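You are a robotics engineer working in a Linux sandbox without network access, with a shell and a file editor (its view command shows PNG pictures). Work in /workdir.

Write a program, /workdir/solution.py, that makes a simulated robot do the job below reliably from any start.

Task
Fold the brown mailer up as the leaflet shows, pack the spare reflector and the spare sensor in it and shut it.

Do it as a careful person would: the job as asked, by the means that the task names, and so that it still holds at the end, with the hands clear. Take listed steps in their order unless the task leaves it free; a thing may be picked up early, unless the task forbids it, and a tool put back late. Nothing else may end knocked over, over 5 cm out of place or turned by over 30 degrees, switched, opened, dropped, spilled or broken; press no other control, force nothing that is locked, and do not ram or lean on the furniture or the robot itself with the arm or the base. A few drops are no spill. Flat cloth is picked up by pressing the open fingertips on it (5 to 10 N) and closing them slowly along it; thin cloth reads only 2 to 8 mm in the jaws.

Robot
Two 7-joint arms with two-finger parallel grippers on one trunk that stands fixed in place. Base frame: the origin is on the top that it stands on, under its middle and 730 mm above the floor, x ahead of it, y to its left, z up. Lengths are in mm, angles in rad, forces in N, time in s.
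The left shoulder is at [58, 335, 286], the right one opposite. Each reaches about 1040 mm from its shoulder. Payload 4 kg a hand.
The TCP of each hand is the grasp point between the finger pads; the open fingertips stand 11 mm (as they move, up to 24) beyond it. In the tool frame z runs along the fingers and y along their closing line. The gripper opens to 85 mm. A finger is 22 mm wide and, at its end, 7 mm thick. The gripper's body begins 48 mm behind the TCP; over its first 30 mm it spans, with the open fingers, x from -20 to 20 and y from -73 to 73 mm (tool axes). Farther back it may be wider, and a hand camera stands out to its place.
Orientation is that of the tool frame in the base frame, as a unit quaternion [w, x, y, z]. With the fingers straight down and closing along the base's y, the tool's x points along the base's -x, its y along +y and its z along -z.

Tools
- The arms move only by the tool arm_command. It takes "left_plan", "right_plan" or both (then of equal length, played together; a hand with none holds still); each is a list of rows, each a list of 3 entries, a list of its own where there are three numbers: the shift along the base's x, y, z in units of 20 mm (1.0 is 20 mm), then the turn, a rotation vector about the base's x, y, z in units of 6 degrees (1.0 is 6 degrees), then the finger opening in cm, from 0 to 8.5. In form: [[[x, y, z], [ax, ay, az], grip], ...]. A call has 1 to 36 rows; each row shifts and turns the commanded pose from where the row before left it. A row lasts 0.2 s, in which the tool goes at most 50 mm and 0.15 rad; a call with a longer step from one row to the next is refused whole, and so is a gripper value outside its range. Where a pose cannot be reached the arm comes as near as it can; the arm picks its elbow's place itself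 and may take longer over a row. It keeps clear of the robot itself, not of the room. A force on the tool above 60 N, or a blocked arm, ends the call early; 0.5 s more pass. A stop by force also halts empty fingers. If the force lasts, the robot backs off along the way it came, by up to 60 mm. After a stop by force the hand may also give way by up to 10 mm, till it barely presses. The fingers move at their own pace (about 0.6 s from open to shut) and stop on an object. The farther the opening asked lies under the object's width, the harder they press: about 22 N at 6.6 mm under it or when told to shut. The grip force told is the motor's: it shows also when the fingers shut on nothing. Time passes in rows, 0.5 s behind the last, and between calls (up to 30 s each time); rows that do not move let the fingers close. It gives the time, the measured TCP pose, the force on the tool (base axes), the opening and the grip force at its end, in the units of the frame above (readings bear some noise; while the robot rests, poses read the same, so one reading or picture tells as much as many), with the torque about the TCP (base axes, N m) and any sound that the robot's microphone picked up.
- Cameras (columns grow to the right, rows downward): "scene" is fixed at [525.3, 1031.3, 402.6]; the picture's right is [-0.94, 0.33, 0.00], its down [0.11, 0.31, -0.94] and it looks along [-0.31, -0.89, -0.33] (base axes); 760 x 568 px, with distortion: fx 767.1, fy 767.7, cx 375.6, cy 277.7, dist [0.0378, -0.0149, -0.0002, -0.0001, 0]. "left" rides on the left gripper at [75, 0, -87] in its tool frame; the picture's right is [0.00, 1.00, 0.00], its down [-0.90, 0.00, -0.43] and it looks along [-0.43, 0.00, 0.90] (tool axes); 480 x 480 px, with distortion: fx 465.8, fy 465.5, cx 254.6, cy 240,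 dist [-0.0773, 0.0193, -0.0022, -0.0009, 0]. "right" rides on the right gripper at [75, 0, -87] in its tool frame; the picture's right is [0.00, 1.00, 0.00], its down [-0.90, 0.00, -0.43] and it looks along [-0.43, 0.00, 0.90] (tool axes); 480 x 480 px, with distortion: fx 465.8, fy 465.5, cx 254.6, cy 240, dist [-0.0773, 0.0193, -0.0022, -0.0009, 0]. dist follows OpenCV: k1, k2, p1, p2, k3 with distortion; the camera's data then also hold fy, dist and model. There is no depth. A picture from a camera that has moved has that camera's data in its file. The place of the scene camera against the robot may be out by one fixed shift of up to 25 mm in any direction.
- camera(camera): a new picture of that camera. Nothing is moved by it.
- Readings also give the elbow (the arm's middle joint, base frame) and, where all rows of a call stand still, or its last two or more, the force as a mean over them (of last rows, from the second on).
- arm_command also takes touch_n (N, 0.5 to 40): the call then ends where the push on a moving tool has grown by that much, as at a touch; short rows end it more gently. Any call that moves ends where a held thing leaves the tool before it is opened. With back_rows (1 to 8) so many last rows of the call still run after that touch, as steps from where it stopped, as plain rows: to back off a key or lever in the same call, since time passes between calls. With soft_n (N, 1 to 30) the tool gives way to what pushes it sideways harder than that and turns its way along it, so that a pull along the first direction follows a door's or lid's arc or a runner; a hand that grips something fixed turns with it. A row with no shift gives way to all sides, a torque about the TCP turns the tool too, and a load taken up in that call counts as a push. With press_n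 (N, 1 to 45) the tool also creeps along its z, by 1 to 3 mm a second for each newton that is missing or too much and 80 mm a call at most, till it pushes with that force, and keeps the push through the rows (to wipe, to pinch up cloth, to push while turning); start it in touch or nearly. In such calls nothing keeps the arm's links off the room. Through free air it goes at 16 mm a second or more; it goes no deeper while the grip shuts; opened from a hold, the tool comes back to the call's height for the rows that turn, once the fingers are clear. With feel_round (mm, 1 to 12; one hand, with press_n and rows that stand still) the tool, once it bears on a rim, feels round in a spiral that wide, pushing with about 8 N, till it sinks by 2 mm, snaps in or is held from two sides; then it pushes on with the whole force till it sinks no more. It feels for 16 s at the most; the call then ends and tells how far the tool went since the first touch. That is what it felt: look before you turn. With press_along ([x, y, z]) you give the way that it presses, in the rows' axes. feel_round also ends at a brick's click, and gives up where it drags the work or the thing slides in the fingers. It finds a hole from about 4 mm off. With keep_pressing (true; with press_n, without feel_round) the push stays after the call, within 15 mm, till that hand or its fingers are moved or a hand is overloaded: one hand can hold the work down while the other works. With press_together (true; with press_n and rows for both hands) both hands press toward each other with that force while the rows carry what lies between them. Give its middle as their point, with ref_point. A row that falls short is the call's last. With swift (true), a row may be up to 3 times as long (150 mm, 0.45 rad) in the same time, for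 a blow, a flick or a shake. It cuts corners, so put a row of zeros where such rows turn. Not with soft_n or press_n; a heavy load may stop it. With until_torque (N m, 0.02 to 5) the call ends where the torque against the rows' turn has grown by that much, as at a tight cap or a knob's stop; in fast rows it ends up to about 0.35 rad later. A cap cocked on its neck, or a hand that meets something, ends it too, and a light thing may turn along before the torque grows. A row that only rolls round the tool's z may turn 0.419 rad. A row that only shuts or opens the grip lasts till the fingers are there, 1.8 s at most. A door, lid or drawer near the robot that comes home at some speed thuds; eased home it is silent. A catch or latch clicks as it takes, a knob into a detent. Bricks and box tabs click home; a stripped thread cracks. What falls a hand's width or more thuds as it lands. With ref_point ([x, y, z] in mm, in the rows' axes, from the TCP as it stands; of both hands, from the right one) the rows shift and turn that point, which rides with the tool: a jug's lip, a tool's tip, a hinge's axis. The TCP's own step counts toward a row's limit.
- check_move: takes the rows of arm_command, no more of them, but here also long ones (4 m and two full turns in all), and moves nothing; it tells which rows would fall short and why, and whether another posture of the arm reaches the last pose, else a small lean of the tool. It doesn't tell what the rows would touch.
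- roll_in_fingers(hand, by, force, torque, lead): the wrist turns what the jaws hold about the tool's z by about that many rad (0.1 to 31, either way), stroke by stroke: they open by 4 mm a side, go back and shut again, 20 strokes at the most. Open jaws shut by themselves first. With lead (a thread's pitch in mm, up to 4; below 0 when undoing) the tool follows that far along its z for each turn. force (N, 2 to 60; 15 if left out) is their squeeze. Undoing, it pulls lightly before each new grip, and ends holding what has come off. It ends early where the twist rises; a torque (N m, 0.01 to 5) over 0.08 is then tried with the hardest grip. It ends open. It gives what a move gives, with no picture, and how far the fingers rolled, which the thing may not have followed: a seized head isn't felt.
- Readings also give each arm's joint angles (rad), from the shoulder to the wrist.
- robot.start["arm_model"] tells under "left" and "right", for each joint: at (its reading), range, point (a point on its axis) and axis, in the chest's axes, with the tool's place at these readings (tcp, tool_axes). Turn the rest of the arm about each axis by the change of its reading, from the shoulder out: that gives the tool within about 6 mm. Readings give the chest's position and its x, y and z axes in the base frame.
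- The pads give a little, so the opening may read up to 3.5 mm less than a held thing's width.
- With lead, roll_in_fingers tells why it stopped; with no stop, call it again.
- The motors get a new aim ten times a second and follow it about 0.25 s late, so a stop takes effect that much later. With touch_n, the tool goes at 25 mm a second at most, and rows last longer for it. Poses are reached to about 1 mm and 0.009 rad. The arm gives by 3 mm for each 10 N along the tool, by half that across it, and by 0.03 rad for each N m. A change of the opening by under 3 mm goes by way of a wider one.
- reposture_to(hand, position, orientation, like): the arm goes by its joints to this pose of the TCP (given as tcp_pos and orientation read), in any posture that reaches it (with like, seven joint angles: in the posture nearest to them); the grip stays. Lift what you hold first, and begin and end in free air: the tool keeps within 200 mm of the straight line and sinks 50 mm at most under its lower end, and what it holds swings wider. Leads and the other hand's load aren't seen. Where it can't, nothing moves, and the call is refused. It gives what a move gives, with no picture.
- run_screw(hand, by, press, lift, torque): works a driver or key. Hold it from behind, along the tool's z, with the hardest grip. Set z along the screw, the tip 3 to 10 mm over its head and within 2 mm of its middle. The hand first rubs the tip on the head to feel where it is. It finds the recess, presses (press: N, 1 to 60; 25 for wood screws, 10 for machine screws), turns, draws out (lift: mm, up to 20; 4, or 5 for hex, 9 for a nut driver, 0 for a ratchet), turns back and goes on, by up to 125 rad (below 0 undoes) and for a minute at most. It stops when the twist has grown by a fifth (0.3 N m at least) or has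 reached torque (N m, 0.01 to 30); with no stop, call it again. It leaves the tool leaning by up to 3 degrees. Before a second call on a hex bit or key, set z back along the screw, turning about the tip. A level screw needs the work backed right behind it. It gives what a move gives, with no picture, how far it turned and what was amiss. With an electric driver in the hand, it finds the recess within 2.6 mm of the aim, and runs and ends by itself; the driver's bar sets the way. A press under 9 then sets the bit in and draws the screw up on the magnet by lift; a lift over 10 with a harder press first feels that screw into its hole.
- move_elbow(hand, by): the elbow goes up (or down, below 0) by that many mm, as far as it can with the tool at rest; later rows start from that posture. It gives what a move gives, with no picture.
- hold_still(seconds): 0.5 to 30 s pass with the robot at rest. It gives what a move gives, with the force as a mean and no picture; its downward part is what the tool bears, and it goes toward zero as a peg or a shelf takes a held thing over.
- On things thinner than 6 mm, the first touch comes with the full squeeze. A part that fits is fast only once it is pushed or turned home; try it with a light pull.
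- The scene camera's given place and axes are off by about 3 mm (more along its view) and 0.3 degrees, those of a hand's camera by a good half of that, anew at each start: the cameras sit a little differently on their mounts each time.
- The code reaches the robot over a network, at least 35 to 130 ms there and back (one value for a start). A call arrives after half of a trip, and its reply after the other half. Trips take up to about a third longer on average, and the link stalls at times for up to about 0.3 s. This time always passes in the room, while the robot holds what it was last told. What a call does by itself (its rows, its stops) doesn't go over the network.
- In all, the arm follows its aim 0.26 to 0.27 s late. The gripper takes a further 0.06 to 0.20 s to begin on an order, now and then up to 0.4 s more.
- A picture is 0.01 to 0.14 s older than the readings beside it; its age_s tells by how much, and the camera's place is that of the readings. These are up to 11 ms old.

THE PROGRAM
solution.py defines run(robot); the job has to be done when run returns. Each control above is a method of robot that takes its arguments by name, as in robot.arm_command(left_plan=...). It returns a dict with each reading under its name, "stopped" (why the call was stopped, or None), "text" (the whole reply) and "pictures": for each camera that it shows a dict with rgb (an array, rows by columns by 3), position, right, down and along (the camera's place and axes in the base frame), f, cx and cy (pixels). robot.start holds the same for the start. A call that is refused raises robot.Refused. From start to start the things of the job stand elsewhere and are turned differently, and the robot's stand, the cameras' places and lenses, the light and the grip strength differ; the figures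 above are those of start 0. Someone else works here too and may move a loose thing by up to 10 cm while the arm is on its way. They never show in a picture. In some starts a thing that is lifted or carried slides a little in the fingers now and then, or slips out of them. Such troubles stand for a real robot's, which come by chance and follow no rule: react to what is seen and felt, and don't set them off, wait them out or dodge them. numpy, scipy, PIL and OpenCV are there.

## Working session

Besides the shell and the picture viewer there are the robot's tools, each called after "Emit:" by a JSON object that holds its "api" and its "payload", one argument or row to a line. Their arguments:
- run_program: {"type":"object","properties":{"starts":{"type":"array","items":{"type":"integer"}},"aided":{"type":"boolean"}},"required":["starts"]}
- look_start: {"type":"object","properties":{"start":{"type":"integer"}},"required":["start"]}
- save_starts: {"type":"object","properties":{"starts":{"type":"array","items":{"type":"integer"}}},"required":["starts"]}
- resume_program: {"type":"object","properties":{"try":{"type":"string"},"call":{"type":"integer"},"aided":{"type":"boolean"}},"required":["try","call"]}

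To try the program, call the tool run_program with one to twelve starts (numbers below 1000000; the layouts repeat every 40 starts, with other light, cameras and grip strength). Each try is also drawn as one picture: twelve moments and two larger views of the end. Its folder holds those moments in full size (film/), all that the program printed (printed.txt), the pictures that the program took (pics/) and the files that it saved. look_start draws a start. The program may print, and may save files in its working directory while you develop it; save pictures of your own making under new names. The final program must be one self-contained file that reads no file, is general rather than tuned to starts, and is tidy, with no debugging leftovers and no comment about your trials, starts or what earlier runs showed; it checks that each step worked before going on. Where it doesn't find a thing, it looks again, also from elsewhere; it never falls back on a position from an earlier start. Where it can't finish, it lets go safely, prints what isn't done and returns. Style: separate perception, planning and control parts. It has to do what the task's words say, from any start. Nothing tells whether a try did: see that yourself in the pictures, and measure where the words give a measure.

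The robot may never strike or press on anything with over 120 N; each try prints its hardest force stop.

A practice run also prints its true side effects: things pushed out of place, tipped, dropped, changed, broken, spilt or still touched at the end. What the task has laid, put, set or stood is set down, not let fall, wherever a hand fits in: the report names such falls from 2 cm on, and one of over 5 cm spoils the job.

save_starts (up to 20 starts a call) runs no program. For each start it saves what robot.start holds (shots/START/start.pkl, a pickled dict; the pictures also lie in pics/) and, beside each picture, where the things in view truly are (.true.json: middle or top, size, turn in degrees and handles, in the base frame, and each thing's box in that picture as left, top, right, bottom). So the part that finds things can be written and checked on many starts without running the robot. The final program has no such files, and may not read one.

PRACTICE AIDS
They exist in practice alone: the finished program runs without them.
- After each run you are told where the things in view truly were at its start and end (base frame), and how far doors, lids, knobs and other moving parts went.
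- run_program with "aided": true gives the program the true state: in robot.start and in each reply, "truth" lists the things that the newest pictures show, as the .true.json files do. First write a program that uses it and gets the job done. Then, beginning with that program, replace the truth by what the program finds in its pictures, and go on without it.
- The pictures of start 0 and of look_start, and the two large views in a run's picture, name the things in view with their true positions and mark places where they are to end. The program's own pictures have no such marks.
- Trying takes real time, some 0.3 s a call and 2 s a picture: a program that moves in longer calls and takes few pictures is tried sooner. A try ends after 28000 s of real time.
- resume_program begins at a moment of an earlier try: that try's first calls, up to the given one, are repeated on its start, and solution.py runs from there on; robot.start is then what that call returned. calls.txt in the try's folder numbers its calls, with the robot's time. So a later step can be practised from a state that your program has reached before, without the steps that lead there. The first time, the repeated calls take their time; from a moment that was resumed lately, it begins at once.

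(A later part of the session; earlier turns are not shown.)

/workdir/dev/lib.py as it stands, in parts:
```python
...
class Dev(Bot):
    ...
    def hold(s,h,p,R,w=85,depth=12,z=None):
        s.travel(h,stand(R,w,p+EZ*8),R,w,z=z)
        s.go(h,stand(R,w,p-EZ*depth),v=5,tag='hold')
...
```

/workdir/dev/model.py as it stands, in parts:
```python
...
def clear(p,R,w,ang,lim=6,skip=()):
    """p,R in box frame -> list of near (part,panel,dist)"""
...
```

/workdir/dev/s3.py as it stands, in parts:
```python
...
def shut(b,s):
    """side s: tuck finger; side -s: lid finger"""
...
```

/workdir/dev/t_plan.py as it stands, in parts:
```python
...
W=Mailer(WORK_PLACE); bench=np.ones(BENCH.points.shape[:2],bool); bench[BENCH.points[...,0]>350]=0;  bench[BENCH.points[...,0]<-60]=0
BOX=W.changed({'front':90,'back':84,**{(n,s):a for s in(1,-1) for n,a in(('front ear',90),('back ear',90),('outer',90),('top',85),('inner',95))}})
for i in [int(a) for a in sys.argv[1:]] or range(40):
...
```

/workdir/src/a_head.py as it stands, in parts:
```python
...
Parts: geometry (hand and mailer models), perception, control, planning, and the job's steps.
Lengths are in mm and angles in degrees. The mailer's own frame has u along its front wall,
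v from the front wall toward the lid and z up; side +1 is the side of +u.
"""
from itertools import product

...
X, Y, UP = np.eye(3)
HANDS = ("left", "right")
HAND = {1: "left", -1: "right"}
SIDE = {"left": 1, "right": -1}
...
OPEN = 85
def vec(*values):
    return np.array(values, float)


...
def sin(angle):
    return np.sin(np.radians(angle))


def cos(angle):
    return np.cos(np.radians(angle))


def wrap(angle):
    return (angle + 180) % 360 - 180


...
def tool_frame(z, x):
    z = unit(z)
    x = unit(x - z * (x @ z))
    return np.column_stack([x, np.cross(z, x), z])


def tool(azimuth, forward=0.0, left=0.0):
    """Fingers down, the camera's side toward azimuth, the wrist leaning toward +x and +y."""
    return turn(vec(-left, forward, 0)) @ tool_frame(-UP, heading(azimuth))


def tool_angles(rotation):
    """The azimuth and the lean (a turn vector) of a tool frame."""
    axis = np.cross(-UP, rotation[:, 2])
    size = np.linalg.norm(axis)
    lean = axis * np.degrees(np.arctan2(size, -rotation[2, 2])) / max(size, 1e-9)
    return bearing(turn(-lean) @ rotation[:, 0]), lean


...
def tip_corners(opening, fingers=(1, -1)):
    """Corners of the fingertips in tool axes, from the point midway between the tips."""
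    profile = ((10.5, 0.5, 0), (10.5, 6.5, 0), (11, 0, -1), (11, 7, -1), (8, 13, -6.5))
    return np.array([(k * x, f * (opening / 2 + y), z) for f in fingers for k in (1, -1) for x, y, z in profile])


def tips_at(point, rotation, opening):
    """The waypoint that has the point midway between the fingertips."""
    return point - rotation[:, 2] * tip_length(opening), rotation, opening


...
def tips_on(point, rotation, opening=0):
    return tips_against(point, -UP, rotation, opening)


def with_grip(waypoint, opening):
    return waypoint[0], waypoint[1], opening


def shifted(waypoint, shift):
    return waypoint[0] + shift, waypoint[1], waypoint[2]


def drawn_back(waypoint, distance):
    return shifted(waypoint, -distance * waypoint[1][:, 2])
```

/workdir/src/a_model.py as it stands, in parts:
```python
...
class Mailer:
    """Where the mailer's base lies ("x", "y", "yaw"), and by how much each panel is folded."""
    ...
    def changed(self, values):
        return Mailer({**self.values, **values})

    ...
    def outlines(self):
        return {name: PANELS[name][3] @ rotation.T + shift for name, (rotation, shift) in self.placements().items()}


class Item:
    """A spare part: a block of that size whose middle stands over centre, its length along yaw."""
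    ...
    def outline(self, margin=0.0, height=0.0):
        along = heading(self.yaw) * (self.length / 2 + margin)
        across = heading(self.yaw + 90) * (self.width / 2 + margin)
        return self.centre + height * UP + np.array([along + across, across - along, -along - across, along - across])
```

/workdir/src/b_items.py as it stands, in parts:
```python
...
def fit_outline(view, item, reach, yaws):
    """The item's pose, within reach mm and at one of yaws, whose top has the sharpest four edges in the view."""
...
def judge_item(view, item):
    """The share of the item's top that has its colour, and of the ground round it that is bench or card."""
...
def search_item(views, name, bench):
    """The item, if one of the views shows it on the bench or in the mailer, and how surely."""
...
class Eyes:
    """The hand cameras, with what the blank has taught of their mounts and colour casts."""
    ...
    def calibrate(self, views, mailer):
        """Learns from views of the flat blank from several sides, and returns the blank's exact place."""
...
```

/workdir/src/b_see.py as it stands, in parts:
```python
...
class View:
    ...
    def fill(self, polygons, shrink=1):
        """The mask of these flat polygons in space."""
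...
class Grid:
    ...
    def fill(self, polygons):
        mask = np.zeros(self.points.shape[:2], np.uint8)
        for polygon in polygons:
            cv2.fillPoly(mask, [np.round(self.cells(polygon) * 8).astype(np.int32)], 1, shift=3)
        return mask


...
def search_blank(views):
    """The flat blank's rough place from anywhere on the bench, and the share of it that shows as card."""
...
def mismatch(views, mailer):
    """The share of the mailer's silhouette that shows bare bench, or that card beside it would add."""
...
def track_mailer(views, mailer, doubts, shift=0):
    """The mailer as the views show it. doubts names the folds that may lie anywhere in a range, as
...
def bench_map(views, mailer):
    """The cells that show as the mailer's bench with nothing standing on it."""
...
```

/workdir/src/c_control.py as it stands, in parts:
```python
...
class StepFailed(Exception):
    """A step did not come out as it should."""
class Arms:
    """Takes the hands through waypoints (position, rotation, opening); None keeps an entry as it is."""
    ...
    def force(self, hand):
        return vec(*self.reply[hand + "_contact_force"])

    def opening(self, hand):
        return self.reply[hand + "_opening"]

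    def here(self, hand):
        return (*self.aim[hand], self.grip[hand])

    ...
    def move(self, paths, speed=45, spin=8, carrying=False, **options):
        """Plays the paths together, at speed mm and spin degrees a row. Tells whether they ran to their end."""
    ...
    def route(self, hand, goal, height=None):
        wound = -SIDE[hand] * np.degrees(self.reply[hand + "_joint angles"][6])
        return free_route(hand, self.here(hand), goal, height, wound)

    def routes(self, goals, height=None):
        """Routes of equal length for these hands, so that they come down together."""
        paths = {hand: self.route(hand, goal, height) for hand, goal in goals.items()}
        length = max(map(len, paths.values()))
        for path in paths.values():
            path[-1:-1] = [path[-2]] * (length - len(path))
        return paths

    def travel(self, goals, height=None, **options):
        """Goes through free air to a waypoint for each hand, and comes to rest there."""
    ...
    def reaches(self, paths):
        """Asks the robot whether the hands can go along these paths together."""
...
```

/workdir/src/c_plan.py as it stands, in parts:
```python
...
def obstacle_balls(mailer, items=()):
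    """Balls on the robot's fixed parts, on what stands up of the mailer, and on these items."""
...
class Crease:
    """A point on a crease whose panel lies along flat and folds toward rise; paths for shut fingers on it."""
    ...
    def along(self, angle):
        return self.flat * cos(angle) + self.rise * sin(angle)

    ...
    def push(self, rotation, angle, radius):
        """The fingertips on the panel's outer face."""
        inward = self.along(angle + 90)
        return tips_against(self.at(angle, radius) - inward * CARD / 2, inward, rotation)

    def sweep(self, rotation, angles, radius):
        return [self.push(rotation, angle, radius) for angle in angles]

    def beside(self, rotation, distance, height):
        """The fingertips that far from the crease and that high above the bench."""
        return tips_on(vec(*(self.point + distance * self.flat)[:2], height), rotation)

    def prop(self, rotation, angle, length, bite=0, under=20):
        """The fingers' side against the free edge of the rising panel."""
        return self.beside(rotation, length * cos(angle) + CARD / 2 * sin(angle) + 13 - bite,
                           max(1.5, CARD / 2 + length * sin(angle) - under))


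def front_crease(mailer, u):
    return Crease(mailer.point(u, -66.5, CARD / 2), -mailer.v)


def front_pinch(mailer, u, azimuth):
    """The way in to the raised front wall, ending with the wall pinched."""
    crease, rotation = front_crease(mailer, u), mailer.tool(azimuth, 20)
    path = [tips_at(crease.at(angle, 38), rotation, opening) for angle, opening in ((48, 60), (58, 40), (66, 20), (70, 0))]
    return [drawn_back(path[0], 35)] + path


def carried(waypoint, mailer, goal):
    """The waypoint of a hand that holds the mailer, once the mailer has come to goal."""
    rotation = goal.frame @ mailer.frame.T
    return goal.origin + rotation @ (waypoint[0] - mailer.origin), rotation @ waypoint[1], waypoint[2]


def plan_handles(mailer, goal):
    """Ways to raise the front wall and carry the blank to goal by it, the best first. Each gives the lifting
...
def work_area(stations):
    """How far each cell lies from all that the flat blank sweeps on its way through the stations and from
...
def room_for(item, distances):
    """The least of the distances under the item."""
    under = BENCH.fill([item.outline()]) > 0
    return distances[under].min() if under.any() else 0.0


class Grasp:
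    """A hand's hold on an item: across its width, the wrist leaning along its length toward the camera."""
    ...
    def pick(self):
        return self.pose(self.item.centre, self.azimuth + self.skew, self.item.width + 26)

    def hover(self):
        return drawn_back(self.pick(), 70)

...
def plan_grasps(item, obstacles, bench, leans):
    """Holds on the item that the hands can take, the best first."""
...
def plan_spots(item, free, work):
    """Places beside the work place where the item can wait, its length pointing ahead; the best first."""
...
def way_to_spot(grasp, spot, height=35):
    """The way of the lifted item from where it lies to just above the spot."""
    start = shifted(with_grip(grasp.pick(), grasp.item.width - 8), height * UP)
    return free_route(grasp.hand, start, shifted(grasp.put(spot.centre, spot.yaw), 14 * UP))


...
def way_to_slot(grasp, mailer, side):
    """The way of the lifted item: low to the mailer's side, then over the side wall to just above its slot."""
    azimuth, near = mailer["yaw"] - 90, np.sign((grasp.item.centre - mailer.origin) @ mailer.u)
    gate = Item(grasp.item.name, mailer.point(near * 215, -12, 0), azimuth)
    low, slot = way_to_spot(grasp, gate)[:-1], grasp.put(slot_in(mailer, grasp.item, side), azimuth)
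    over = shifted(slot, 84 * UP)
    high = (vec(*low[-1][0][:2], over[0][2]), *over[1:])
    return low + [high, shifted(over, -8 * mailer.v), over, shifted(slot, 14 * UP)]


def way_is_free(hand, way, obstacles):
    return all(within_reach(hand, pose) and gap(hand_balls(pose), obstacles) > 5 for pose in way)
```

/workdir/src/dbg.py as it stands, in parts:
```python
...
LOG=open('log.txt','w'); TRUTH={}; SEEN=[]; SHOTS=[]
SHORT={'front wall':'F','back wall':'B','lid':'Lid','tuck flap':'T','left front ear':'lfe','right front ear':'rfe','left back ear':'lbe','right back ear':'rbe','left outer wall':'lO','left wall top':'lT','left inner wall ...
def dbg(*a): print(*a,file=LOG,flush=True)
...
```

```bash
cd /workdir; cat > src/e_job.py <<'EOF'

# ------------------------------------------------------------------------------------------
# The job
# ------------------------------------------------------------------------------------------

SIDES = (1, -1)
SURVEY = ((300, 240, -90), (380, 150, 0), (300, 240, 90))


def require(condition, trouble):
    if not condition:
        raise StepFailed(trouble)


def still(rows, opening=None):
    return [(None, None, opening)] * rows


class Worker:
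    """What all the steps share: the arms, the eyes, and what is known of the things."""

    def __init__(self, robot):
        self.arms = Arms(robot)
        self.eyes = Eyes(self.arms)
        self.mailer = self.bench = self.held = None
        self.work = Mailer(WORK_PLACE)
        self.items = {}

    def glance(self, sides, doubts=None, shift=0):
        """Brings what is known of the mailer up to date, from where these hands are."""
        views = [self.eyes.view(HAND[side]) for side in sides]
        dbg_track(self.mailer, doubts, shift, len(views))  #DBG
        seen = track_mailer(views, self.mailer, doubts or {}, shift)
        if mismatch(views, seen) > 0.04:
            again = track_mailer(views, self.mailer, doubts or {}, 110)
            seen = min((seen, again), key=lambda mailer: mismatch(views, mailer))
        seen = dbg_seen(seen, mismatch(views, seen), doubts)  #DBG
        self.mailer = seen
        return views

    def look(self, sides, doubts=None, shift=0, high=False):
        """The same from above the mailer's front corners; from higher up to see the standing lid."""
        u, v, z, lean = (140, -120, 390, 10) if high else (150, -110, 230, 0)
        self.arms.travel({HAND[side]: (self.mailer.point(side * u, v, z), self.mailer.tool(0, lean), None)
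                          for side in sides})
        return self.glance(sides, doubts, shift)

    def follow(self, hand, path, speed=45, **options):
        require(self.arms.follow(hand, path, speed, **options), f"the {hand} hand was stopped: {self.arms.reply['stopped']}")

    def both(self, path_of, speed=45, **options):
        done = self.arms.move({HAND[side]: path_of(side) for side in SIDES}, speed, **options)
        require(done, f"the hands were stopped: {self.arms.reply['stopped']}")

    def pin(self, hand, place, frame, height=150):
        """Presses the blank on the bench with the open fingers."""
        point, rotation = self.mailer.point(*place), self.mailer.tool(*frame)
        self.arms.travel({hand: tips_on(point + 8 * UP, rotation, OPEN)}, height)
        self.follow(hand, [tips_on(point - 12 * UP, rotation, OPEN)], 5)
        require(self.arms.force(hand)[2] > 12, "the pinning hand does not bear on the blank")

    def require_pinch(self, hand, what, thickness=CARD):
        require(abs(self.arms.opening(hand) - thickness) < 2 + thickness / 6, f"the {hand} hand missed the {what}")

    def let_go(self, hand, opening=40):
        pose = with_grip(self.arms.here(hand), opening)
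        self.arms.follow(hand, [pose] * 3 + [shifted(drawn_back(pose, 45), 15 * UP)])

    def hands_off(self):
        """Sets down what is carried, lets go and lifts both hands clear."""
        if self.held:
            hand, self.held = self.held.hand, None
            pose = self.arms.here(hand)
            self.arms.follow(hand, [shifted(pose, -pose[0][2] * UP)], 4, touch_n=4)
            self.let_go(hand, min(OPEN, self.arms.opening(hand) + 12))
        for hand in HANDS:
            if 1.5 < self.arms.opening(hand) < 14:
                self.let_go(hand, 30)
            position, rotation, _ = self.arms.here(hand)
            if position[2] < 200:
                self.arms.follow(hand, [(vec(*position[:2], 200), rotation, None)], 25)

    def attempt(self, step, *arguments, tries=3):
        """Does a step; after a failure it takes the hands off and begins the step anew."""
        for left in reversed(range(tries)):
            try:
                return step(*arguments)
            except (StepFailed, self.arms.robot.Refused) as trouble:
                print(f"{step.__name__.replace('_', ' ')}: {trouble}")
                dbg("FAILED", step.__name__, trouble)  #DBG
                if not left:
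                    raise StepFailed(str(trouble))
                self.hands_off()


class Surveyor(Worker):
    """Finds the things."""

    def views_from(self, places, height=400):
        """A view from each hand at its (x, y, azimuth)."""
        self.arms.travel({hand: (vec(x, y, height), tool(azimuth), OPEN) for hand, (x, y, azimuth) in places.items()},
                         max(height, *(self.arms.here(hand)[0][2] for hand in places)))
        return [self.eyes.view(hand) for hand in places]

    def overview(self):
        return [view for x, y, azimuth in SURVEY
                for view in self.views_from({HAND[side]: (x, side * y, side * azimuth) for side in SIDES})]

    def survey(self):
        views = self.overview()
        mailer, share = search_blank(views)
        require(share > 0.4, "the flat mailer is not to be seen")
        self.mailer = self.eyes.calibrate(views, mailer)
        dbg_seen(self.mailer, mismatch(views, self.mailer), None); dbg(self.eyes.mounts, self.eyes.gains)  #DBG
        require(mismatch(views, self.mailer) < 0.1, "the views of the flat mailer do not agree")
        self.bench = bench_map(views, self.mailer)
        for name in Item.SIZES:
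            self.find(name, views)

    def find(self, name, views=()):
        """Finds an item: in these views, else from above its last place, else all over the bench."""
        item, sure = search_item(views, name, self.bench)
        guess = item or self.items.get(name)
        if sure < 0.5 and guess:
            side = 1 if guess.centre[1] > 0 else -1
            self.stand_by(HAND[-side])
            for ahead, azimuth in ((80, 0), (20, -side * 50)):
                x, y = max(guess.centre[0] + ahead, 310), guess.centre[1] - side * 50
                closer = self.views_from({HAND[side]: (x, y, azimuth)}, 330)
                item, sure = max((item, sure), search_item(closer, name, self.bench), key=lambda found: found[1])
                if sure >= 0.5:
                    break
        if item is None:
            wide = self.views_from({HAND[side]: (330, side * 320, -side * 35) for side in SIDES})
            item, sure = search_item(wide + self.overview(), name, self.bench)
        require(item, f"the {name} is not to be seen")
        dbg_item(item, sure)  #DBG
        self.items[name] = item

    def stand_by(self, hand, high=False):
        place = vec(300, SIDE[hand] * 330, 540) if high else vec(350, SIDE[hand] * 300, 300)
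        if np.linalg.norm(self.arms.here(hand)[0] - place) > 30:
            self.arms.travel({hand: (place, tool(0), None)})


class Packer(Surveyor):
    """Moves the two items."""

    def obstacles(self, name):
        return obstacle_balls(self.mailer, [item for other, item in self.items.items() if other != name])

    def plan_packing(self, item, mailer, side):
        """A hold by the near hand in which the item can go straight into the mailer, and the way there."""
        obstacles = obstacle_balls(mailer)
        for grasp in plan_grasps(item, obstacles, self.bench, range(10, 37, 4)):
            if grasp.skew == grasp.offset == 0 and SIDE[grasp.hand] * (item.centre[1] - mailer["y"]) > 0:
                way = way_to_slot(grasp, mailer, side)
                if way_is_free(grasp.hand, way[:-1], obstacles):
                    yield grasp, way

    def plan_parking(self, item, stations):
        """A hold in which the item can go to a free spot beside the work place, and the way there."""
        ground = self.bench & (BENCH.fill([other.outline(25) for other in self.items.values() if other.name != item.name]) == 0)
        ground = ground | (BENCH.fill([item.outline(25)]) > 0)
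        free = cv2.distanceTransform(ground.astype(np.uint8), cv2.DIST_L2, 5) * BENCH.cell
        spots, obstacles = plan_spots(item, np.minimum(free, work_area(stations)), self.work), self.obstacles(item.name)
        for grasp in plan_grasps(item, obstacles, self.bench, range(-18, 55, 6))[:60]:
            for spot in spots[:40]:
                way = way_to_spot(grasp, spot)
                if way_is_free(grasp.hand, way, obstacles):
                    yield grasp, way
                    break

    def approach(self, name, plans):
        """Brings a hand over the item by the first plan that the robot can carry out, and looks closely."""
        item = self.items[name]
        for grasp, way in islice(plans(item), 12):
            side = SIDE[grasp.hand]
            self.stand_by(HAND[-side], high=min(side * item.centre[1], side * way[-1][0][1]) < -100)
            height = max(self.arms.here(grasp.hand)[0][2], 220)
            if self.arms.reaches({grasp.hand: self.arms.route(grasp.hand, grasp.hover(), height) + [grasp.pick()] + way}):
                break
        else:
            raise StepFailed(f"no hand can take the {name}")
        dbg("grasp", name, grasp.hand, grasp.azimuth, grasp.lean, grasp.skew, grasp.offset, way[-1][0])  #DBG
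        self.arms.travel({grasp.hand: grasp.hover()}, height)
        view = self.eyes.view(grasp.hand)
        sharpness, seen = fit_outline(view, item, 22, item.yaw + np.arange(-12, 13))
        coloured, _ = judge_item(view, seen)
        dbg_item(seen, sharpness, coloured)  #DBG
        if sharpness < 0.5 or coloured < 0.1:
            self.arms.follow(grasp.hand, [drawn_back(grasp.hover(), 90)] * 4)
            self.find(name, [view, self.eyes.view(grasp.hand)])
            return None
        self.items[name] = seen
        return Grasp(grasp.hand, seen, grasp.azimuth + seen.yaw - item.yaw, grasp.lean, grasp.skew, grasp.offset), way

    def transfer(self, name, plans):
        """Picks the item up, carries it along the planned way and sets it down."""
        for _ in range(3):
            ready = self.approach(name, plans)
            if ready:
                break
        require(ready, f"the {name} is not where it was seen")
        grasp, way = ready
        hand, width = grasp.hand, grasp.item.width
        self.follow(hand, [grasp.hover(), drawn_back(grasp.pick(), 36)], 20)
        require(self.arms.follow(hand, [grasp.pick()], 5, touch_n=6), f"the fingers touched something above the {name}")
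        self.follow(hand, still(5, width - 8))
        if abs(self.arms.opening(hand) - width) > 4:
            self.let_go(hand, width + 26)
            raise StepFailed(f"the fingers missed the {name}")
        self.held = grasp
        self.arms.follow(hand, [shifted(self.arms.here(hand), 35 * UP)] + way[1:] + still(2), 30, spin=6, carrying=True)
        if self.arms.opening(hand) < width - 5:
            self.held = None
            self.items[name] = Item(name, self.arms.pose(hand)[0], grasp.item.yaw)
            raise StepFailed(f"the {name} slipped out of the fingers")
        require(not self.arms.reply["stopped"], f"the hand with the {name} was stopped")
        self.arms.follow(hand, [shifted(way[-1], -17 * UP)], 2, touch_n=3, carrying=True)
        self.held = None
        pose = with_grip(self.arms.here(hand), width + 10)
        self.follow(hand, [pose] * 4 + [shifted(drawn_back(pose, 25), 10 * UP), shifted(drawn_back(pose, 70), 50 * UP)]
                    + still(3), 30)
        self.items[name] = Item(name, pose[0] + 15 * pose[1][:, 2], tool_angles(pose[1])[0])
        view = self.eyes.view(hand)
        sharpness, seen = fit_outline(view, self.items[name], 20, self.items[name].yaw + np.arange(-10, 11))
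        dbg_item(seen, sharpness, *judge_item(view, seen))  #DBG
        require(sharpness > 0.45 and judge_item(view, seen)[0] > 0.1, f"the {name} is not where it was set down")
        self.items[name] = seen

    def with_search(self, name, step):
        """Does step; if it fails, the item is looked for before the next attempt."""
        try:
            step()
        except StepFailed:
            self.hands_off()
            self.find(name)
            raise

    def clear_away(self, name, stations):
        """Moves the item aside if it lies where the mailer is to be folded."""
        item = self.items[name]
        if room_for(item, work_area(stations)) < 10 or abs(item.centre[1] - self.work["y"]) < 255:
            self.with_search(name, lambda: self.transfer(name, lambda item: self.plan_parking(item, stations)))

    def is_packed(self, name):
        corners = (self.items[name].outline() - self.mailer.origin) @ self.mailer.frame
        return abs(corners[:, 0]).max() < 86 and abs(corners[:, 1] - 4).max() < 53

    def pack(self, name):
        others = [self.items[other] for other in self.items if other != name and self.is_packed(other)]
        offset = (others[0] if others else self.items[name]).centre - self.mailer.origin
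        side = np.sign(offset @ self.mailer.u) * (-1 if others else 1)

        def step():
            if not any(self.plan_packing(self.items[name], self.mailer, side)):
                self.transfer(name, lambda item: self.plan_parking(item, [self.mailer]))
            self.transfer(name, lambda item: self.plan_packing(item, self.mailer, side))
            require(self.is_packed(name), f"the {name} does not lie well inside")

        if not self.is_packed(name):
            self.with_search(name, step)


class Folder(Surveyor):
    """Folds the blank up into an open box."""

    def raise_edge(self, hand, rotation, crease, length, bite=11, height=130):
        """Lifts a flat panel by its edge: first a little by friction, then from below to nearly upright."""
        def at(distance, z):
            return crease.beside(rotation, distance + 7, z)

        self.arms.travel({hand: at(length + 7, 5)}, height)
        path = [at(length + beyond, -1.2) for beyond in (7, 1, -5, -bite, -bite)]
        self.follow(hand, path + [at(length * cos(angle) - bite, length * sin(angle) - 3) for angle in (15, 30, 42)], 20)
        self.follow(hand, [at(length + 3, 22), at(length + 16, 14), at(length + 16, 2)], 12)
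        stations = ((10, 8, 12), (20, 8, 12), (32, 8, 14), (45, 6, 17), (57, 3, 20), (68, 0, 20), (80, 0, 20))
        self.follow(hand, [crease.prop(rotation, angle, length, *rest) for angle, *rest in stations], 12)

    def ease_back(self, hand, rotation, crease, length):
        self.follow(hand, [crease.prop(rotation, angle, length + 3) for angle in (68, 55, 40, 20)], 12)

    def at_work_place(self):
        return np.linalg.norm(self.mailer.origin - self.work.origin) < 15 and abs(wrap(self.mailer["yaw"] - 90)) < 5

    def fetch_blank(self):
        """Raises the front wall and carries the blank by it to the work place. Returns the side of the hand."""
        for side, u, azimuth, lean, place, frame in plan_handles(self.mailer, self.work)[:15]:
            hand, rotation = HAND[side], self.mailer.tool(azimuth, lean)
            goals = {hand: front_crease(self.mailer, u).prop(rotation, 80, 63),
                     HAND[-side]: tips_on(self.mailer.point(*place), self.mailer.tool(*frame), OPEN)}
            if self.arms.reaches(self.arms.routes(goals)):
                break
        else:
            raise StepFailed("the hands cannot get at the front wall")
        dbg("handle", side, u, azimuth, lean, place, frame)  #DBG
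        above = self.mailer.point(u + side * 60, -135, 210), rotation, None
        self.arms.travel({hand: above, HAND[-side]: shifted(goals[HAND[-side]], 180 * UP)})
        self.pin(HAND[-side], place, frame)
        expected = self.mailer
        self.glance([side])
        require(np.linalg.norm(self.mailer.point(*place) - expected.point(*place)) < 20, "the blank has been moved")
        if self.mailer["front"] < 28:
            self.raise_edge(hand, rotation, front_crease(self.mailer, u), 63, height=150)
            self.ease_back(hand, rotation, front_crease(self.mailer, u), 63)
            self.arms.travel({hand: above})
            self.glance([side], {"front": (0, 38, 60)})
            require(self.mailer["front"] > 25, "the front wall did not rise")
        path = front_pinch(self.mailer, u, azimuth)
        self.arms.travel({hand: path[0]})
        self.follow(hand, path[1:] + still(3), 8)
        self.require_pinch(hand, "front wall")
        self.follow(HAND[-side], [shifted(self.arms.here(HAND[-side]), 130 * UP)])
        pin = tips_on(self.work.point(-side * 15, 50, 120), self.work.tool(side * 180, -10), OPEN)
        paths = {hand: [carried(path[-1], self.mailer, self.work)], HAND[-side]: self.arms.route(HAND[-side], pin)[-2:-1]}
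        dbg_fix(paths)  #DBG
        self.arms.move(paths, 9, spin=2)
        self.mailer = self.mailer.changed(WORK_PLACE)
        self.require_pinch(hand, "front wall")
        return side

    def fold_front_wall(self):
        """Brings the blank to the work place and creases the front wall so far that it stays upright."""
        self.look(SIDES, {"front": (0, self.mailer["front"], 100)}) if self.mailer["front"] > 5 else None
        side = 1 if self.at_work_place() and self.mailer["front"] > 28 else self.fetch_blank()
        hand = HAND[side]
        self.pin(HAND[-side], (-side * 15, 50, CARD), (side * 180, -10), None)
        pose = with_grip(self.arms.here(hand), 60)
        self.follow(hand, [pose] * 3 + [shifted(drawn_back(pose, 35), -15 * self.mailer.v)])
        upright, leaning = self.mailer.tool(-side * 90), self.mailer.tool(-side * 90, 20, side * 5)
        above = self.mailer.point(side * 100, -135, 210), upright, 0
        self.arms.travel({hand: above})
        self.glance([side], {"front": (0, 38, 100)}, 15)
        require(self.at_work_place() and self.mailer["front"] > 25, "the blank has not come to the work place")
        crease = front_crease(self.mailer, side * 35)
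        self.arms.travel({hand: crease.prop(upright, 25, 72)})
        self.follow(hand, [crease.prop(upright, angle, 63) for angle in (40, 55, 68, 80)]
                    + crease.sweep(upright, (95, 110), 48) + crease.sweep(leaning, (125, 140), 52), 8)
        flat = crease.push(leaning, 175, 52)
        self.arms.follow(hand, [crease.push(leaning, 160, 52), flat, shifted(flat, -5.4 * UP)] + still(1), 3)
        self.follow(hand, crease.sweep(leaning, (165, 150, 135, 120, 100, 85), 52)
                    + [tips_on(self.mailer.point(side * 35, -100, 52), leaning)], 8)
        self.look(SIDES, {"front": (30, 89, 100), **{("front ear", side): (-60, -39, 10) for side in SIDES}})
        require(self.mailer["front"] > 75, "the front wall does not stay up")

    def crease_side(self, side):
        """Turns both ears of a side in, and starts the crease of its inner wall."""
        hand, outward = HAND[side], side * self.mailer.u
        front_ear, back_ear, inner = ("front ear", side), ("back ear", side), ("inner", side)
        self.look([side]) if self.arms.here(hand)[0][2] < 210 else None
        self.pin(HAND[-side], (-side * 85, 56, CARD), (-side * 78,), None)
        self.glance([side])
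        mailer = self.mailer
        if mailer[front_ear] < 70:
            crease, rotation = Crease(mailer.point(side * 104.5, -66.5, 32), outward, mailer.v), mailer.tool(0, 10)
            self.arms.travel({hand: crease.push(rotation, -65, 45)})
            self.follow(hand, crease.sweep(rotation, [*range(-40, 161, 20), 175], 45), 10)
            self.follow(hand, crease.sweep(rotation, (160, 140, 120, 100, 80, 65), 45), 10)
        if mailer[back_ear] < 70:
            crease, rotation = Crease(mailer.point(side * 104.5, 98, CARD / 2), outward), mailer.tool(0, 25)
            self.raise_edge(hand, rotation, crease, 62.5, bite=9)
            self.follow(hand, crease.sweep(rotation, (95, 110, 125, 140, 155, 166, 175), 46), 8)
            self.follow(hand, crease.sweep(rotation, (160, 140, 120, 100, 85), 46) + [crease.beside(rotation, 36, 46)], 10)
        if mailer[inner] < 22:
            crease, rotation = Crease(mailer.point(side * 176, 15, CARD / 2), outward), mailer.tool(0, 12)
            self.raise_edge(hand, rotation, crease, 63)
            self.ease_back(hand, rotation, crease, 63)
        doubts = {"front": (70, 81, 95), front_ear: (-60, 88, 100), back_ear: (0, 88, 100), inner: (0, 30, 50)}
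        self.look(SIDES, doubts)
        require(min(self.mailer[front_ear], self.mailer[back_ear]) > 70, "an ear does not stay turned in")
        require(self.mailer[inner] > 22, "the inner wall did not rise")

    @staticmethod
    def ear_pose(mailer, side, angle, hold, lean, sink=0.0, opening=0):
        """The fingers on a back ear, hold = (along the back wall, along the ear), with the wall at angle."""
        crease = Crease(mailer.point(side * 104.5, 66.5, CARD / 2), mailer.v)
        point = crease.at(angle, hold[0]) + hold[1] * crease.along(angle + 90) - sink * UP
        return point, mailer.tool(180, lean), opening

    def pinch_ears(self, sides, angle, hold, lean):
        poses = {HAND[side]: self.ear_pose(self.mailer, side, angle, hold, lean, opening=45) for side in sides}
        self.arms.travel({hand: drawn_back(pose, 45) for hand, pose in poses.items()},
                         max(120, *(self.arms.here(hand)[0][2] for hand in poses)))
        require(self.arms.move({hand: [pose] + still(4, 0) for hand, pose in poses.items()}, 15), "an ear is in the way")
        for hand in poses:
            self.require_pinch(hand, "back ear")

    def raise_back_wall(self, side):
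        """Raises the back wall by its ears; the hand of the other side goes on holding it."""
        angle = self.mailer["back"]
        if angle < 25:
            self.pinch_ears(SIDES, angle, (25, 54), angle)
            stations = ((1, angle, 0), (1, angle + 8, 0), (1, max(16, angle + 8), 0), (0.95, max(24, angle + 8), 0.5),
                        (0.65, 32, 1), (0.3, 40, 1), (0, 48, 1.5))
            self.both(lambda k: [self.ear_pose(self.work.changed({"x": self.work["x"] + ahead * SLIDE}), k, rise, (25, 54), rise, sink)
                                 for ahead, rise, sink in stations], 12)
            self.mailer, angle = self.mailer.changed({**WORK_PLACE, "back": 46}), 46
            for k in (-side, side):
                self.let_go(HAND[k])
                self.pinch_ears([k], angle, (50, 45), -3)
        else:
            self.pinch_ears(SIDES, angle, (50, 45), -3)
        self.both(lambda k: [self.ear_pose(self.mailer, k, angle + share * (89 - angle), (50, 45), share * (89 - angle) - 3, 2.5 * share)
                             for share in np.linspace(0, 1, 9)[1:]], 8)
        self.let_go(HAND[side])
        self.look([side], {"back": (30, 89, 100)}, 10)
        require(self.mailer["back"] > 83, "the back wall is not upright")

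    def right_front_wall(self, side):
        """Pushes the front wall just past upright, so that its ears lie below the wall tops."""
        crease, rotation = front_crease(self.mailer, side * 55), self.mailer.tool(0, 17)
        self.arms.travel({HAND[side]: crease.push(rotation, 62, 50)})
        self.follow(HAND[side], crease.sweep(rotation, (80, 90, 95, 95, 95, 85, 70, 60), 50), 6)

    def roll_wall(self, side):
        """Raises the outer wall, rolls the inner wall over the ears and presses its tabs into their slots."""
        mailer, hand, v = self.mailer, HAND[side], 30
        rotation, chain = mailer.tool(0, 17), Crease(mailer.point(side * 108, v, CARD / 2), side * mailer.u)

        def at(u, z, opening=0, tilt=0, width=0):
            return with_grip(tips_on(mailer.point(side * u, v, z), mailer.tool(0, 17, -side * tilt), width), opening)

        def under_edge(outer, inner, clear=0):
            point = chain.at(outer, 70) + 62 * chain.along(outer + inner) + (13 + clear) * chain.flat
            return tips_on(vec(*point[:2], max(4, point[2] - 25)), rotation)

        def on_inner_wall(outer, top, inner, radius, opening=0):
            """The finger that is nearer the mailer's middle on the inner wall, at these three folds."""
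            point = chain.at(outer, 63) + 7 * chain.along(outer + top) + radius * chain.along(outer + top + inner)
            inward = chain.along(outer + top + inner + 90)
            finger = -np.sign(rotation[:, 1] @ chain.flat)
            middle = rotation @ vec(0, finger * (opening / 2 + 3.5), 0)
            lead = ((tip_corners(opening, (finger,)) @ rotation.T - middle) @ inward).max()
            return tips_at(point - (lead + CARD / 2) * inward - middle, rotation, opening)

        clicks = self.arms.clicks
        self.arms.travel({hand: under_edge(0, 25, 8)})
        self.follow(hand, [under_edge(*folds) for folds in ((0, 35), (2, 50), (10, 60), (18, 68))]
                    + [on_inner_wall(outer, 10, 62, 36) for outer in (30, 45, 60, 75, 90)], 8)
        self.follow(hand, [on_inner_wall(*state) for state in ((75, 7, 52, 36), (60, 4, 40, 36), (52, 2, 36, 34))], 8)
        self.follow(hand, [on_inner_wall(*state) for state in ((58, 3, 40, 20), (66, 4, 44, 8), (80, 4, 44, 7))], 6)
        self.follow(hand, [at(*place) for place in ((108, 80), (104, 77), (101, 74), (99, 70), (99, 66), (100, 63),
                                                   (102, 60), (103, 58), (103, 58))] + still(2), 2)
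        self.follow(hand, [at(103, 70), at(125, 80), at(160, 80)] + still(2, 50), 8)
        self.follow(hand, [on_inner_wall(*folds, 35, 50) for folds in ((42, 42, 30), (60, 50, 40), (75, 58, 46), (90, 66, 52))], 8)
        for width, z in ((44, 28), (40, 16), (40, 6), (30, 6), (22, 7), (15, 8)):
            self.follow(hand, [at(110 - width / 2, z, width, width=width)], 4)
        self.follow(hand, [at(104.5, 8, width=9)] * 3, 3)
        self.follow(hand, [at(105, 7, tilt=3, width=9), at(105.5, 7, tilt=6, width=9)] + still(2), 3)
        self.follow(hand, [at(104.5, 7, width=9)] + still(3, 24), 3)

        def top(v, z, opening=0):
            return with_grip(tips_on(mailer.point(side * 104, v, z), mailer.tool(0, 12)), opening)

        self.follow(hand, [top(10, 78, 24)] + still(3, 0), 20)
        for v in (10, -30, 35):
            self.follow(hand, [top(v, 78), top(v, 68)], 20)
            self.follow(hand, [top(v, 58)] * 3, 2)
            self.follow(hand, [top(v, 78)])
            if self.arms.clicks >= clicks + 2:
                break
        self.mailer = mailer.changed({("outer", side): 90, ("top", side): 84, ("inner", side): 96})
        return self.arms.clicks > clicks

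    def hold_wall(self, side, v):
        """Holds the box by a finished side wall."""
        pose = with_grip(tips_on(self.mailer.point(side * 104.5, v, 20), self.mailer.tool(0, 15), 9), 40)
        self.arms.travel({HAND[side]: shifted(pose, 60 * UP)})
        self.follow(HAND[side], [pose] + still(4, 0) + [with_grip(shifted(pose, -2.5 * UP), 0)], 20)
        self.require_pinch(HAND[side], "side wall", 9.5)

    def release_wall(self, side):
        pose = with_grip(self.arms.here(HAND[side]), 35)
        self.follow(HAND[side], [pose] * 3 + [shifted(pose, 100 * UP)])

    def close_first_side(self):
        self.raise_back_wall(1)
        self.right_front_wall(1)
        require(self.roll_wall(1), "the first side wall did not click home")

    def close_second_side(self):
        self.hold_wall(1, 25)
        if self.arms.opening("right") < 14:
            self.let_go("right")
        self.look([-1], {"back": (70, 85, 95), "front": (75, 89, 95)})
        require(self.roll_wall(-1), "the second side wall did not click home")
        self.release_wall(1)
        self.look(SIDES, {("outer", side): (30, 90, 93) for side in SIDES})
        require(min(self.mailer["outer", side] for side in SIDES) > 82, "a side wall has sprung open")


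class Closer(Folder):
    """Shuts the lid. Its angles count from upright toward the front."""

    def lid_crease(self, u=0.0, v=66.5):
        return Crease(self.mailer.point(u, v, 64.5), UP, -self.mailer.v)

    def crease_tuck(self, side):
        """Bends the tuck flap over while the other hand holds the box."""
        self.hold_wall(-side, -20)
        hand, lid = HAND[side], self.lid_crease(side * 20)
        root = self.mailer.outlines()["lid"][1:3].mean(0) - lid.point
        rest = np.degrees(np.arctan2(-root @ self.mailer.v, root[2]))

        def on_flap(angle, flap, radius, opening=0):
            return tips_at(lid.at(angle, 130) + radius * lid.along(flap), self.mailer.tool(side * 90, flap), opening)

        grip = on_flap(rest, rest + 4, 28, 60)
        self.arms.travel({hand: shifted(grip, 55 * UP)}, max(330, self.arms.here(hand)[0][2]))
        self.follow(hand, [grip] + [on_flap(rest, rest + 4, 28)] * 4, 20)
        self.require_pinch(hand, "tuck flap")
        bend = ((-8, 15), (-14, 35), (-22, 55), (-28, 70), (-32, 80), (-32, 80))
        self.follow(hand, [on_flap(*angles, 28) for angles in bend], 10, spin=5.7)
        self.follow(hand, [on_flap(*angles, 28) for angles in ((-10, 68), (14, 68), (6, 60))]
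                    + [on_flap(6, 60, 28, 40)] * 3 + [on_flap(6, 60, 85, 40)], 15, spin=5.7)
        self.arms.travel({hand: (self.mailer.point(side * 230, -80, 300), self.mailer.tool(side * 60), None)})
        self.release_wall(-side)
        self.look(SIDES, {"lid": (-20, 3, 30), "tuck": (0, 53, 80)}, high=True)
        require(self.mailer["tuck"] > 40, "the tuck flap does not stay bent")

    def wing_pose(self, side, angle, fold, opening=0):
        """The fingers on a wing that is folded in by fold, with the lid at angle."""
        lid = self.lid_crease(side * 96.5)
        wing = side * self.mailer.u * cos(fold) + lid.along(angle + 90) * sin(fold)
        rotation = tool_frame(-lid.along(angle) * cos(20) - wing * sin(20), wing)
        return tips_at(lid.at(angle, 80) + 42 * wing, rotation, opening)

    def enter_wings(self):
        """Turns both wings in and lowers the lid till they stand between the side walls."""
        self.arms.travel({HAND[side]: drawn_back(self.wing_pose(side, 5, 0, 70), 45) for side in SIDES})
        self.both(lambda side: [self.wing_pose(side, 5, 0, 70)] + [self.wing_pose(side, 5, 0)] * 4, 20)
        for hand in HANDS:
            self.require_pinch(hand, "wing")
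        self.both(lambda side: [self.wing_pose(side, 4, fold) for fold in (20, 40, 60, 80, 95, 95)], 12, spin=6.9)
        self.both(lambda side: [self.wing_pose(side, *angles) for angles in ((12, 95), (22, 95), (32, 95))], 8)
        self.both(lambda side: [self.wing_pose(side, angle, 93) for angle in (42, 50, 50)], 8)

    def leave_wing(self, side):
        pose = self.wing_pose(side, 50, 90, 22)
        self.follow(HAND[side], [pose] * 4 + [drawn_back(pose, 50)], 25)
        self.follow(HAND[side], [(self.mailer.point(side * 130, -120, 135), self.mailer.tool(0, 55), 22),
                                 (self.mailer.point(side * 190, -125, 165), self.mailer.tool(0, 45), 0)])

    def shut_lid(self, side=1):
        """One finger takes the lid over and brings it down while the other steers the tuck flap in."""
        self.enter_wings()
        mailer, steering, pressing = self.mailer, HAND[side], HAND[-side]
        lid, behind, ahead = self.lid_crease(v=69), mailer.tool(180, -10), mailer.tool(0, 22)

        def on_lid(angle, depth=1.5):
            return shifted(lid.push(behind, angle, 24), depth * lid.along(angle + 90))

        def on_flap(angle, fold, radius):
            return Crease(lid.at(angle, 130), UP, -mailer.v).push(ahead, angle + fold, radius)

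        self.leave_wing(-side)
        self.follow(pressing, [(mailer.point(-side * 190, -60, 230), mailer.tool(0), 0)])
        self.arms.travel({pressing: on_lid(50, -12)}, 230)
        self.follow(pressing, [on_lid(50, -3), on_lid(52), on_lid(52)], 5)
        self.leave_wing(side)
        self.follow(steering, [(mailer.point(side * 120, -110, 220), ahead, 0), on_flap(52, 30, 45)])
        for state in ((53, 60, 44), (53, 80, 40), (53, 100, 36), (54, 112, 34)):
            self.follow(steering, [on_flap(*state)] * 2, 6)
        for angle, fold in ((60, 111), (65, 109), (70, 107)):
            self.both(lambda k: [on_flap(angle, fold, 32) if k == side else on_lid(angle + 1)] * 2, 5)
        self.follow(steering, [shifted(self.arms.here(steering), 10 * UP - 25 * mailer.v), (mailer.point(0, -90, 150), ahead, 0)])
        self.follow(pressing, [on_lid(angle) for angle in (80, 88, 92, 92)], 3)
        self.follow(steering, [tips_on(mailer.point(0, -45, z), mailer.tool(0, 10)) for z in (100, 75)])
        self.follow(steering, [tips_on(mailer.point(0, -45, 58), mailer.tool(0, 10))] * 3, 3)
        self.both(lambda k: [shifted(self.arms.here(HAND[k]), 100 * UP)])
        self.mailer = mailer.changed({"back": 88, "lid": 92, "tuck": 88})
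        self.look(SIDES, {"lid": (0, 92, 96), "tuck": (30, 88, 100), **{("wing", k): (20, 89, 95) for k in SIDES}}, 10)
        require(self.mailer["back"] + self.mailer["lid"] > 173, "the lid does not stay shut")
        require(min(self.mailer["wing", k] for k in SIDES) > 75 and self.mailer["tuck"] > 75, "a flap stands outside")


class Job(Packer, Closer):
    """All the steps in their order."""

    def steps(self):
        yield "finding the mailer and the spare parts", self.survey, ()
        for name in self.items:
            yield "making room", self.clear_away, (name, [self.mailer, self.work])
        yield "the front wall", self.fold_front_wall, ()
        for side in SIDES:
            yield "the ears", self.crease_side, (side,)
        yield "the back wall and the first side wall", self.close_first_side, ()
        yield "the second side wall", self.close_second_side, ()
        for name in self.items:
            yield f"packing the {name}", self.pack, (name,)
        yield "the tuck flap", self.prepare_lid, ()
        yield "shutting the lid", self.shut_lid, ()

    def prepare_lid(self):
        self.look(SIDES, {"lid": (-20, 2, 30), "back": (75, 85, 95)}, high=True)
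        self.crease_tuck(1)


def run(robot):
    job = Job(robot)
    for what, step, arguments in job.steps():
        dbg("STEP", what, dbg_save(job))  #DBG
        try:
            job.attempt(step, *arguments)
        except StepFailed as trouble:
            print(f"Not done: {what}, and all that comes after it ({trouble}).")
            break
    else:
        print("Done: the mailer is folded, packed and shut.")
    job.hands_off()
EOF
sed -i 's/^from itertools import product/from itertools import islice, product/' src/a_head.py
```

```text
(no output)
```

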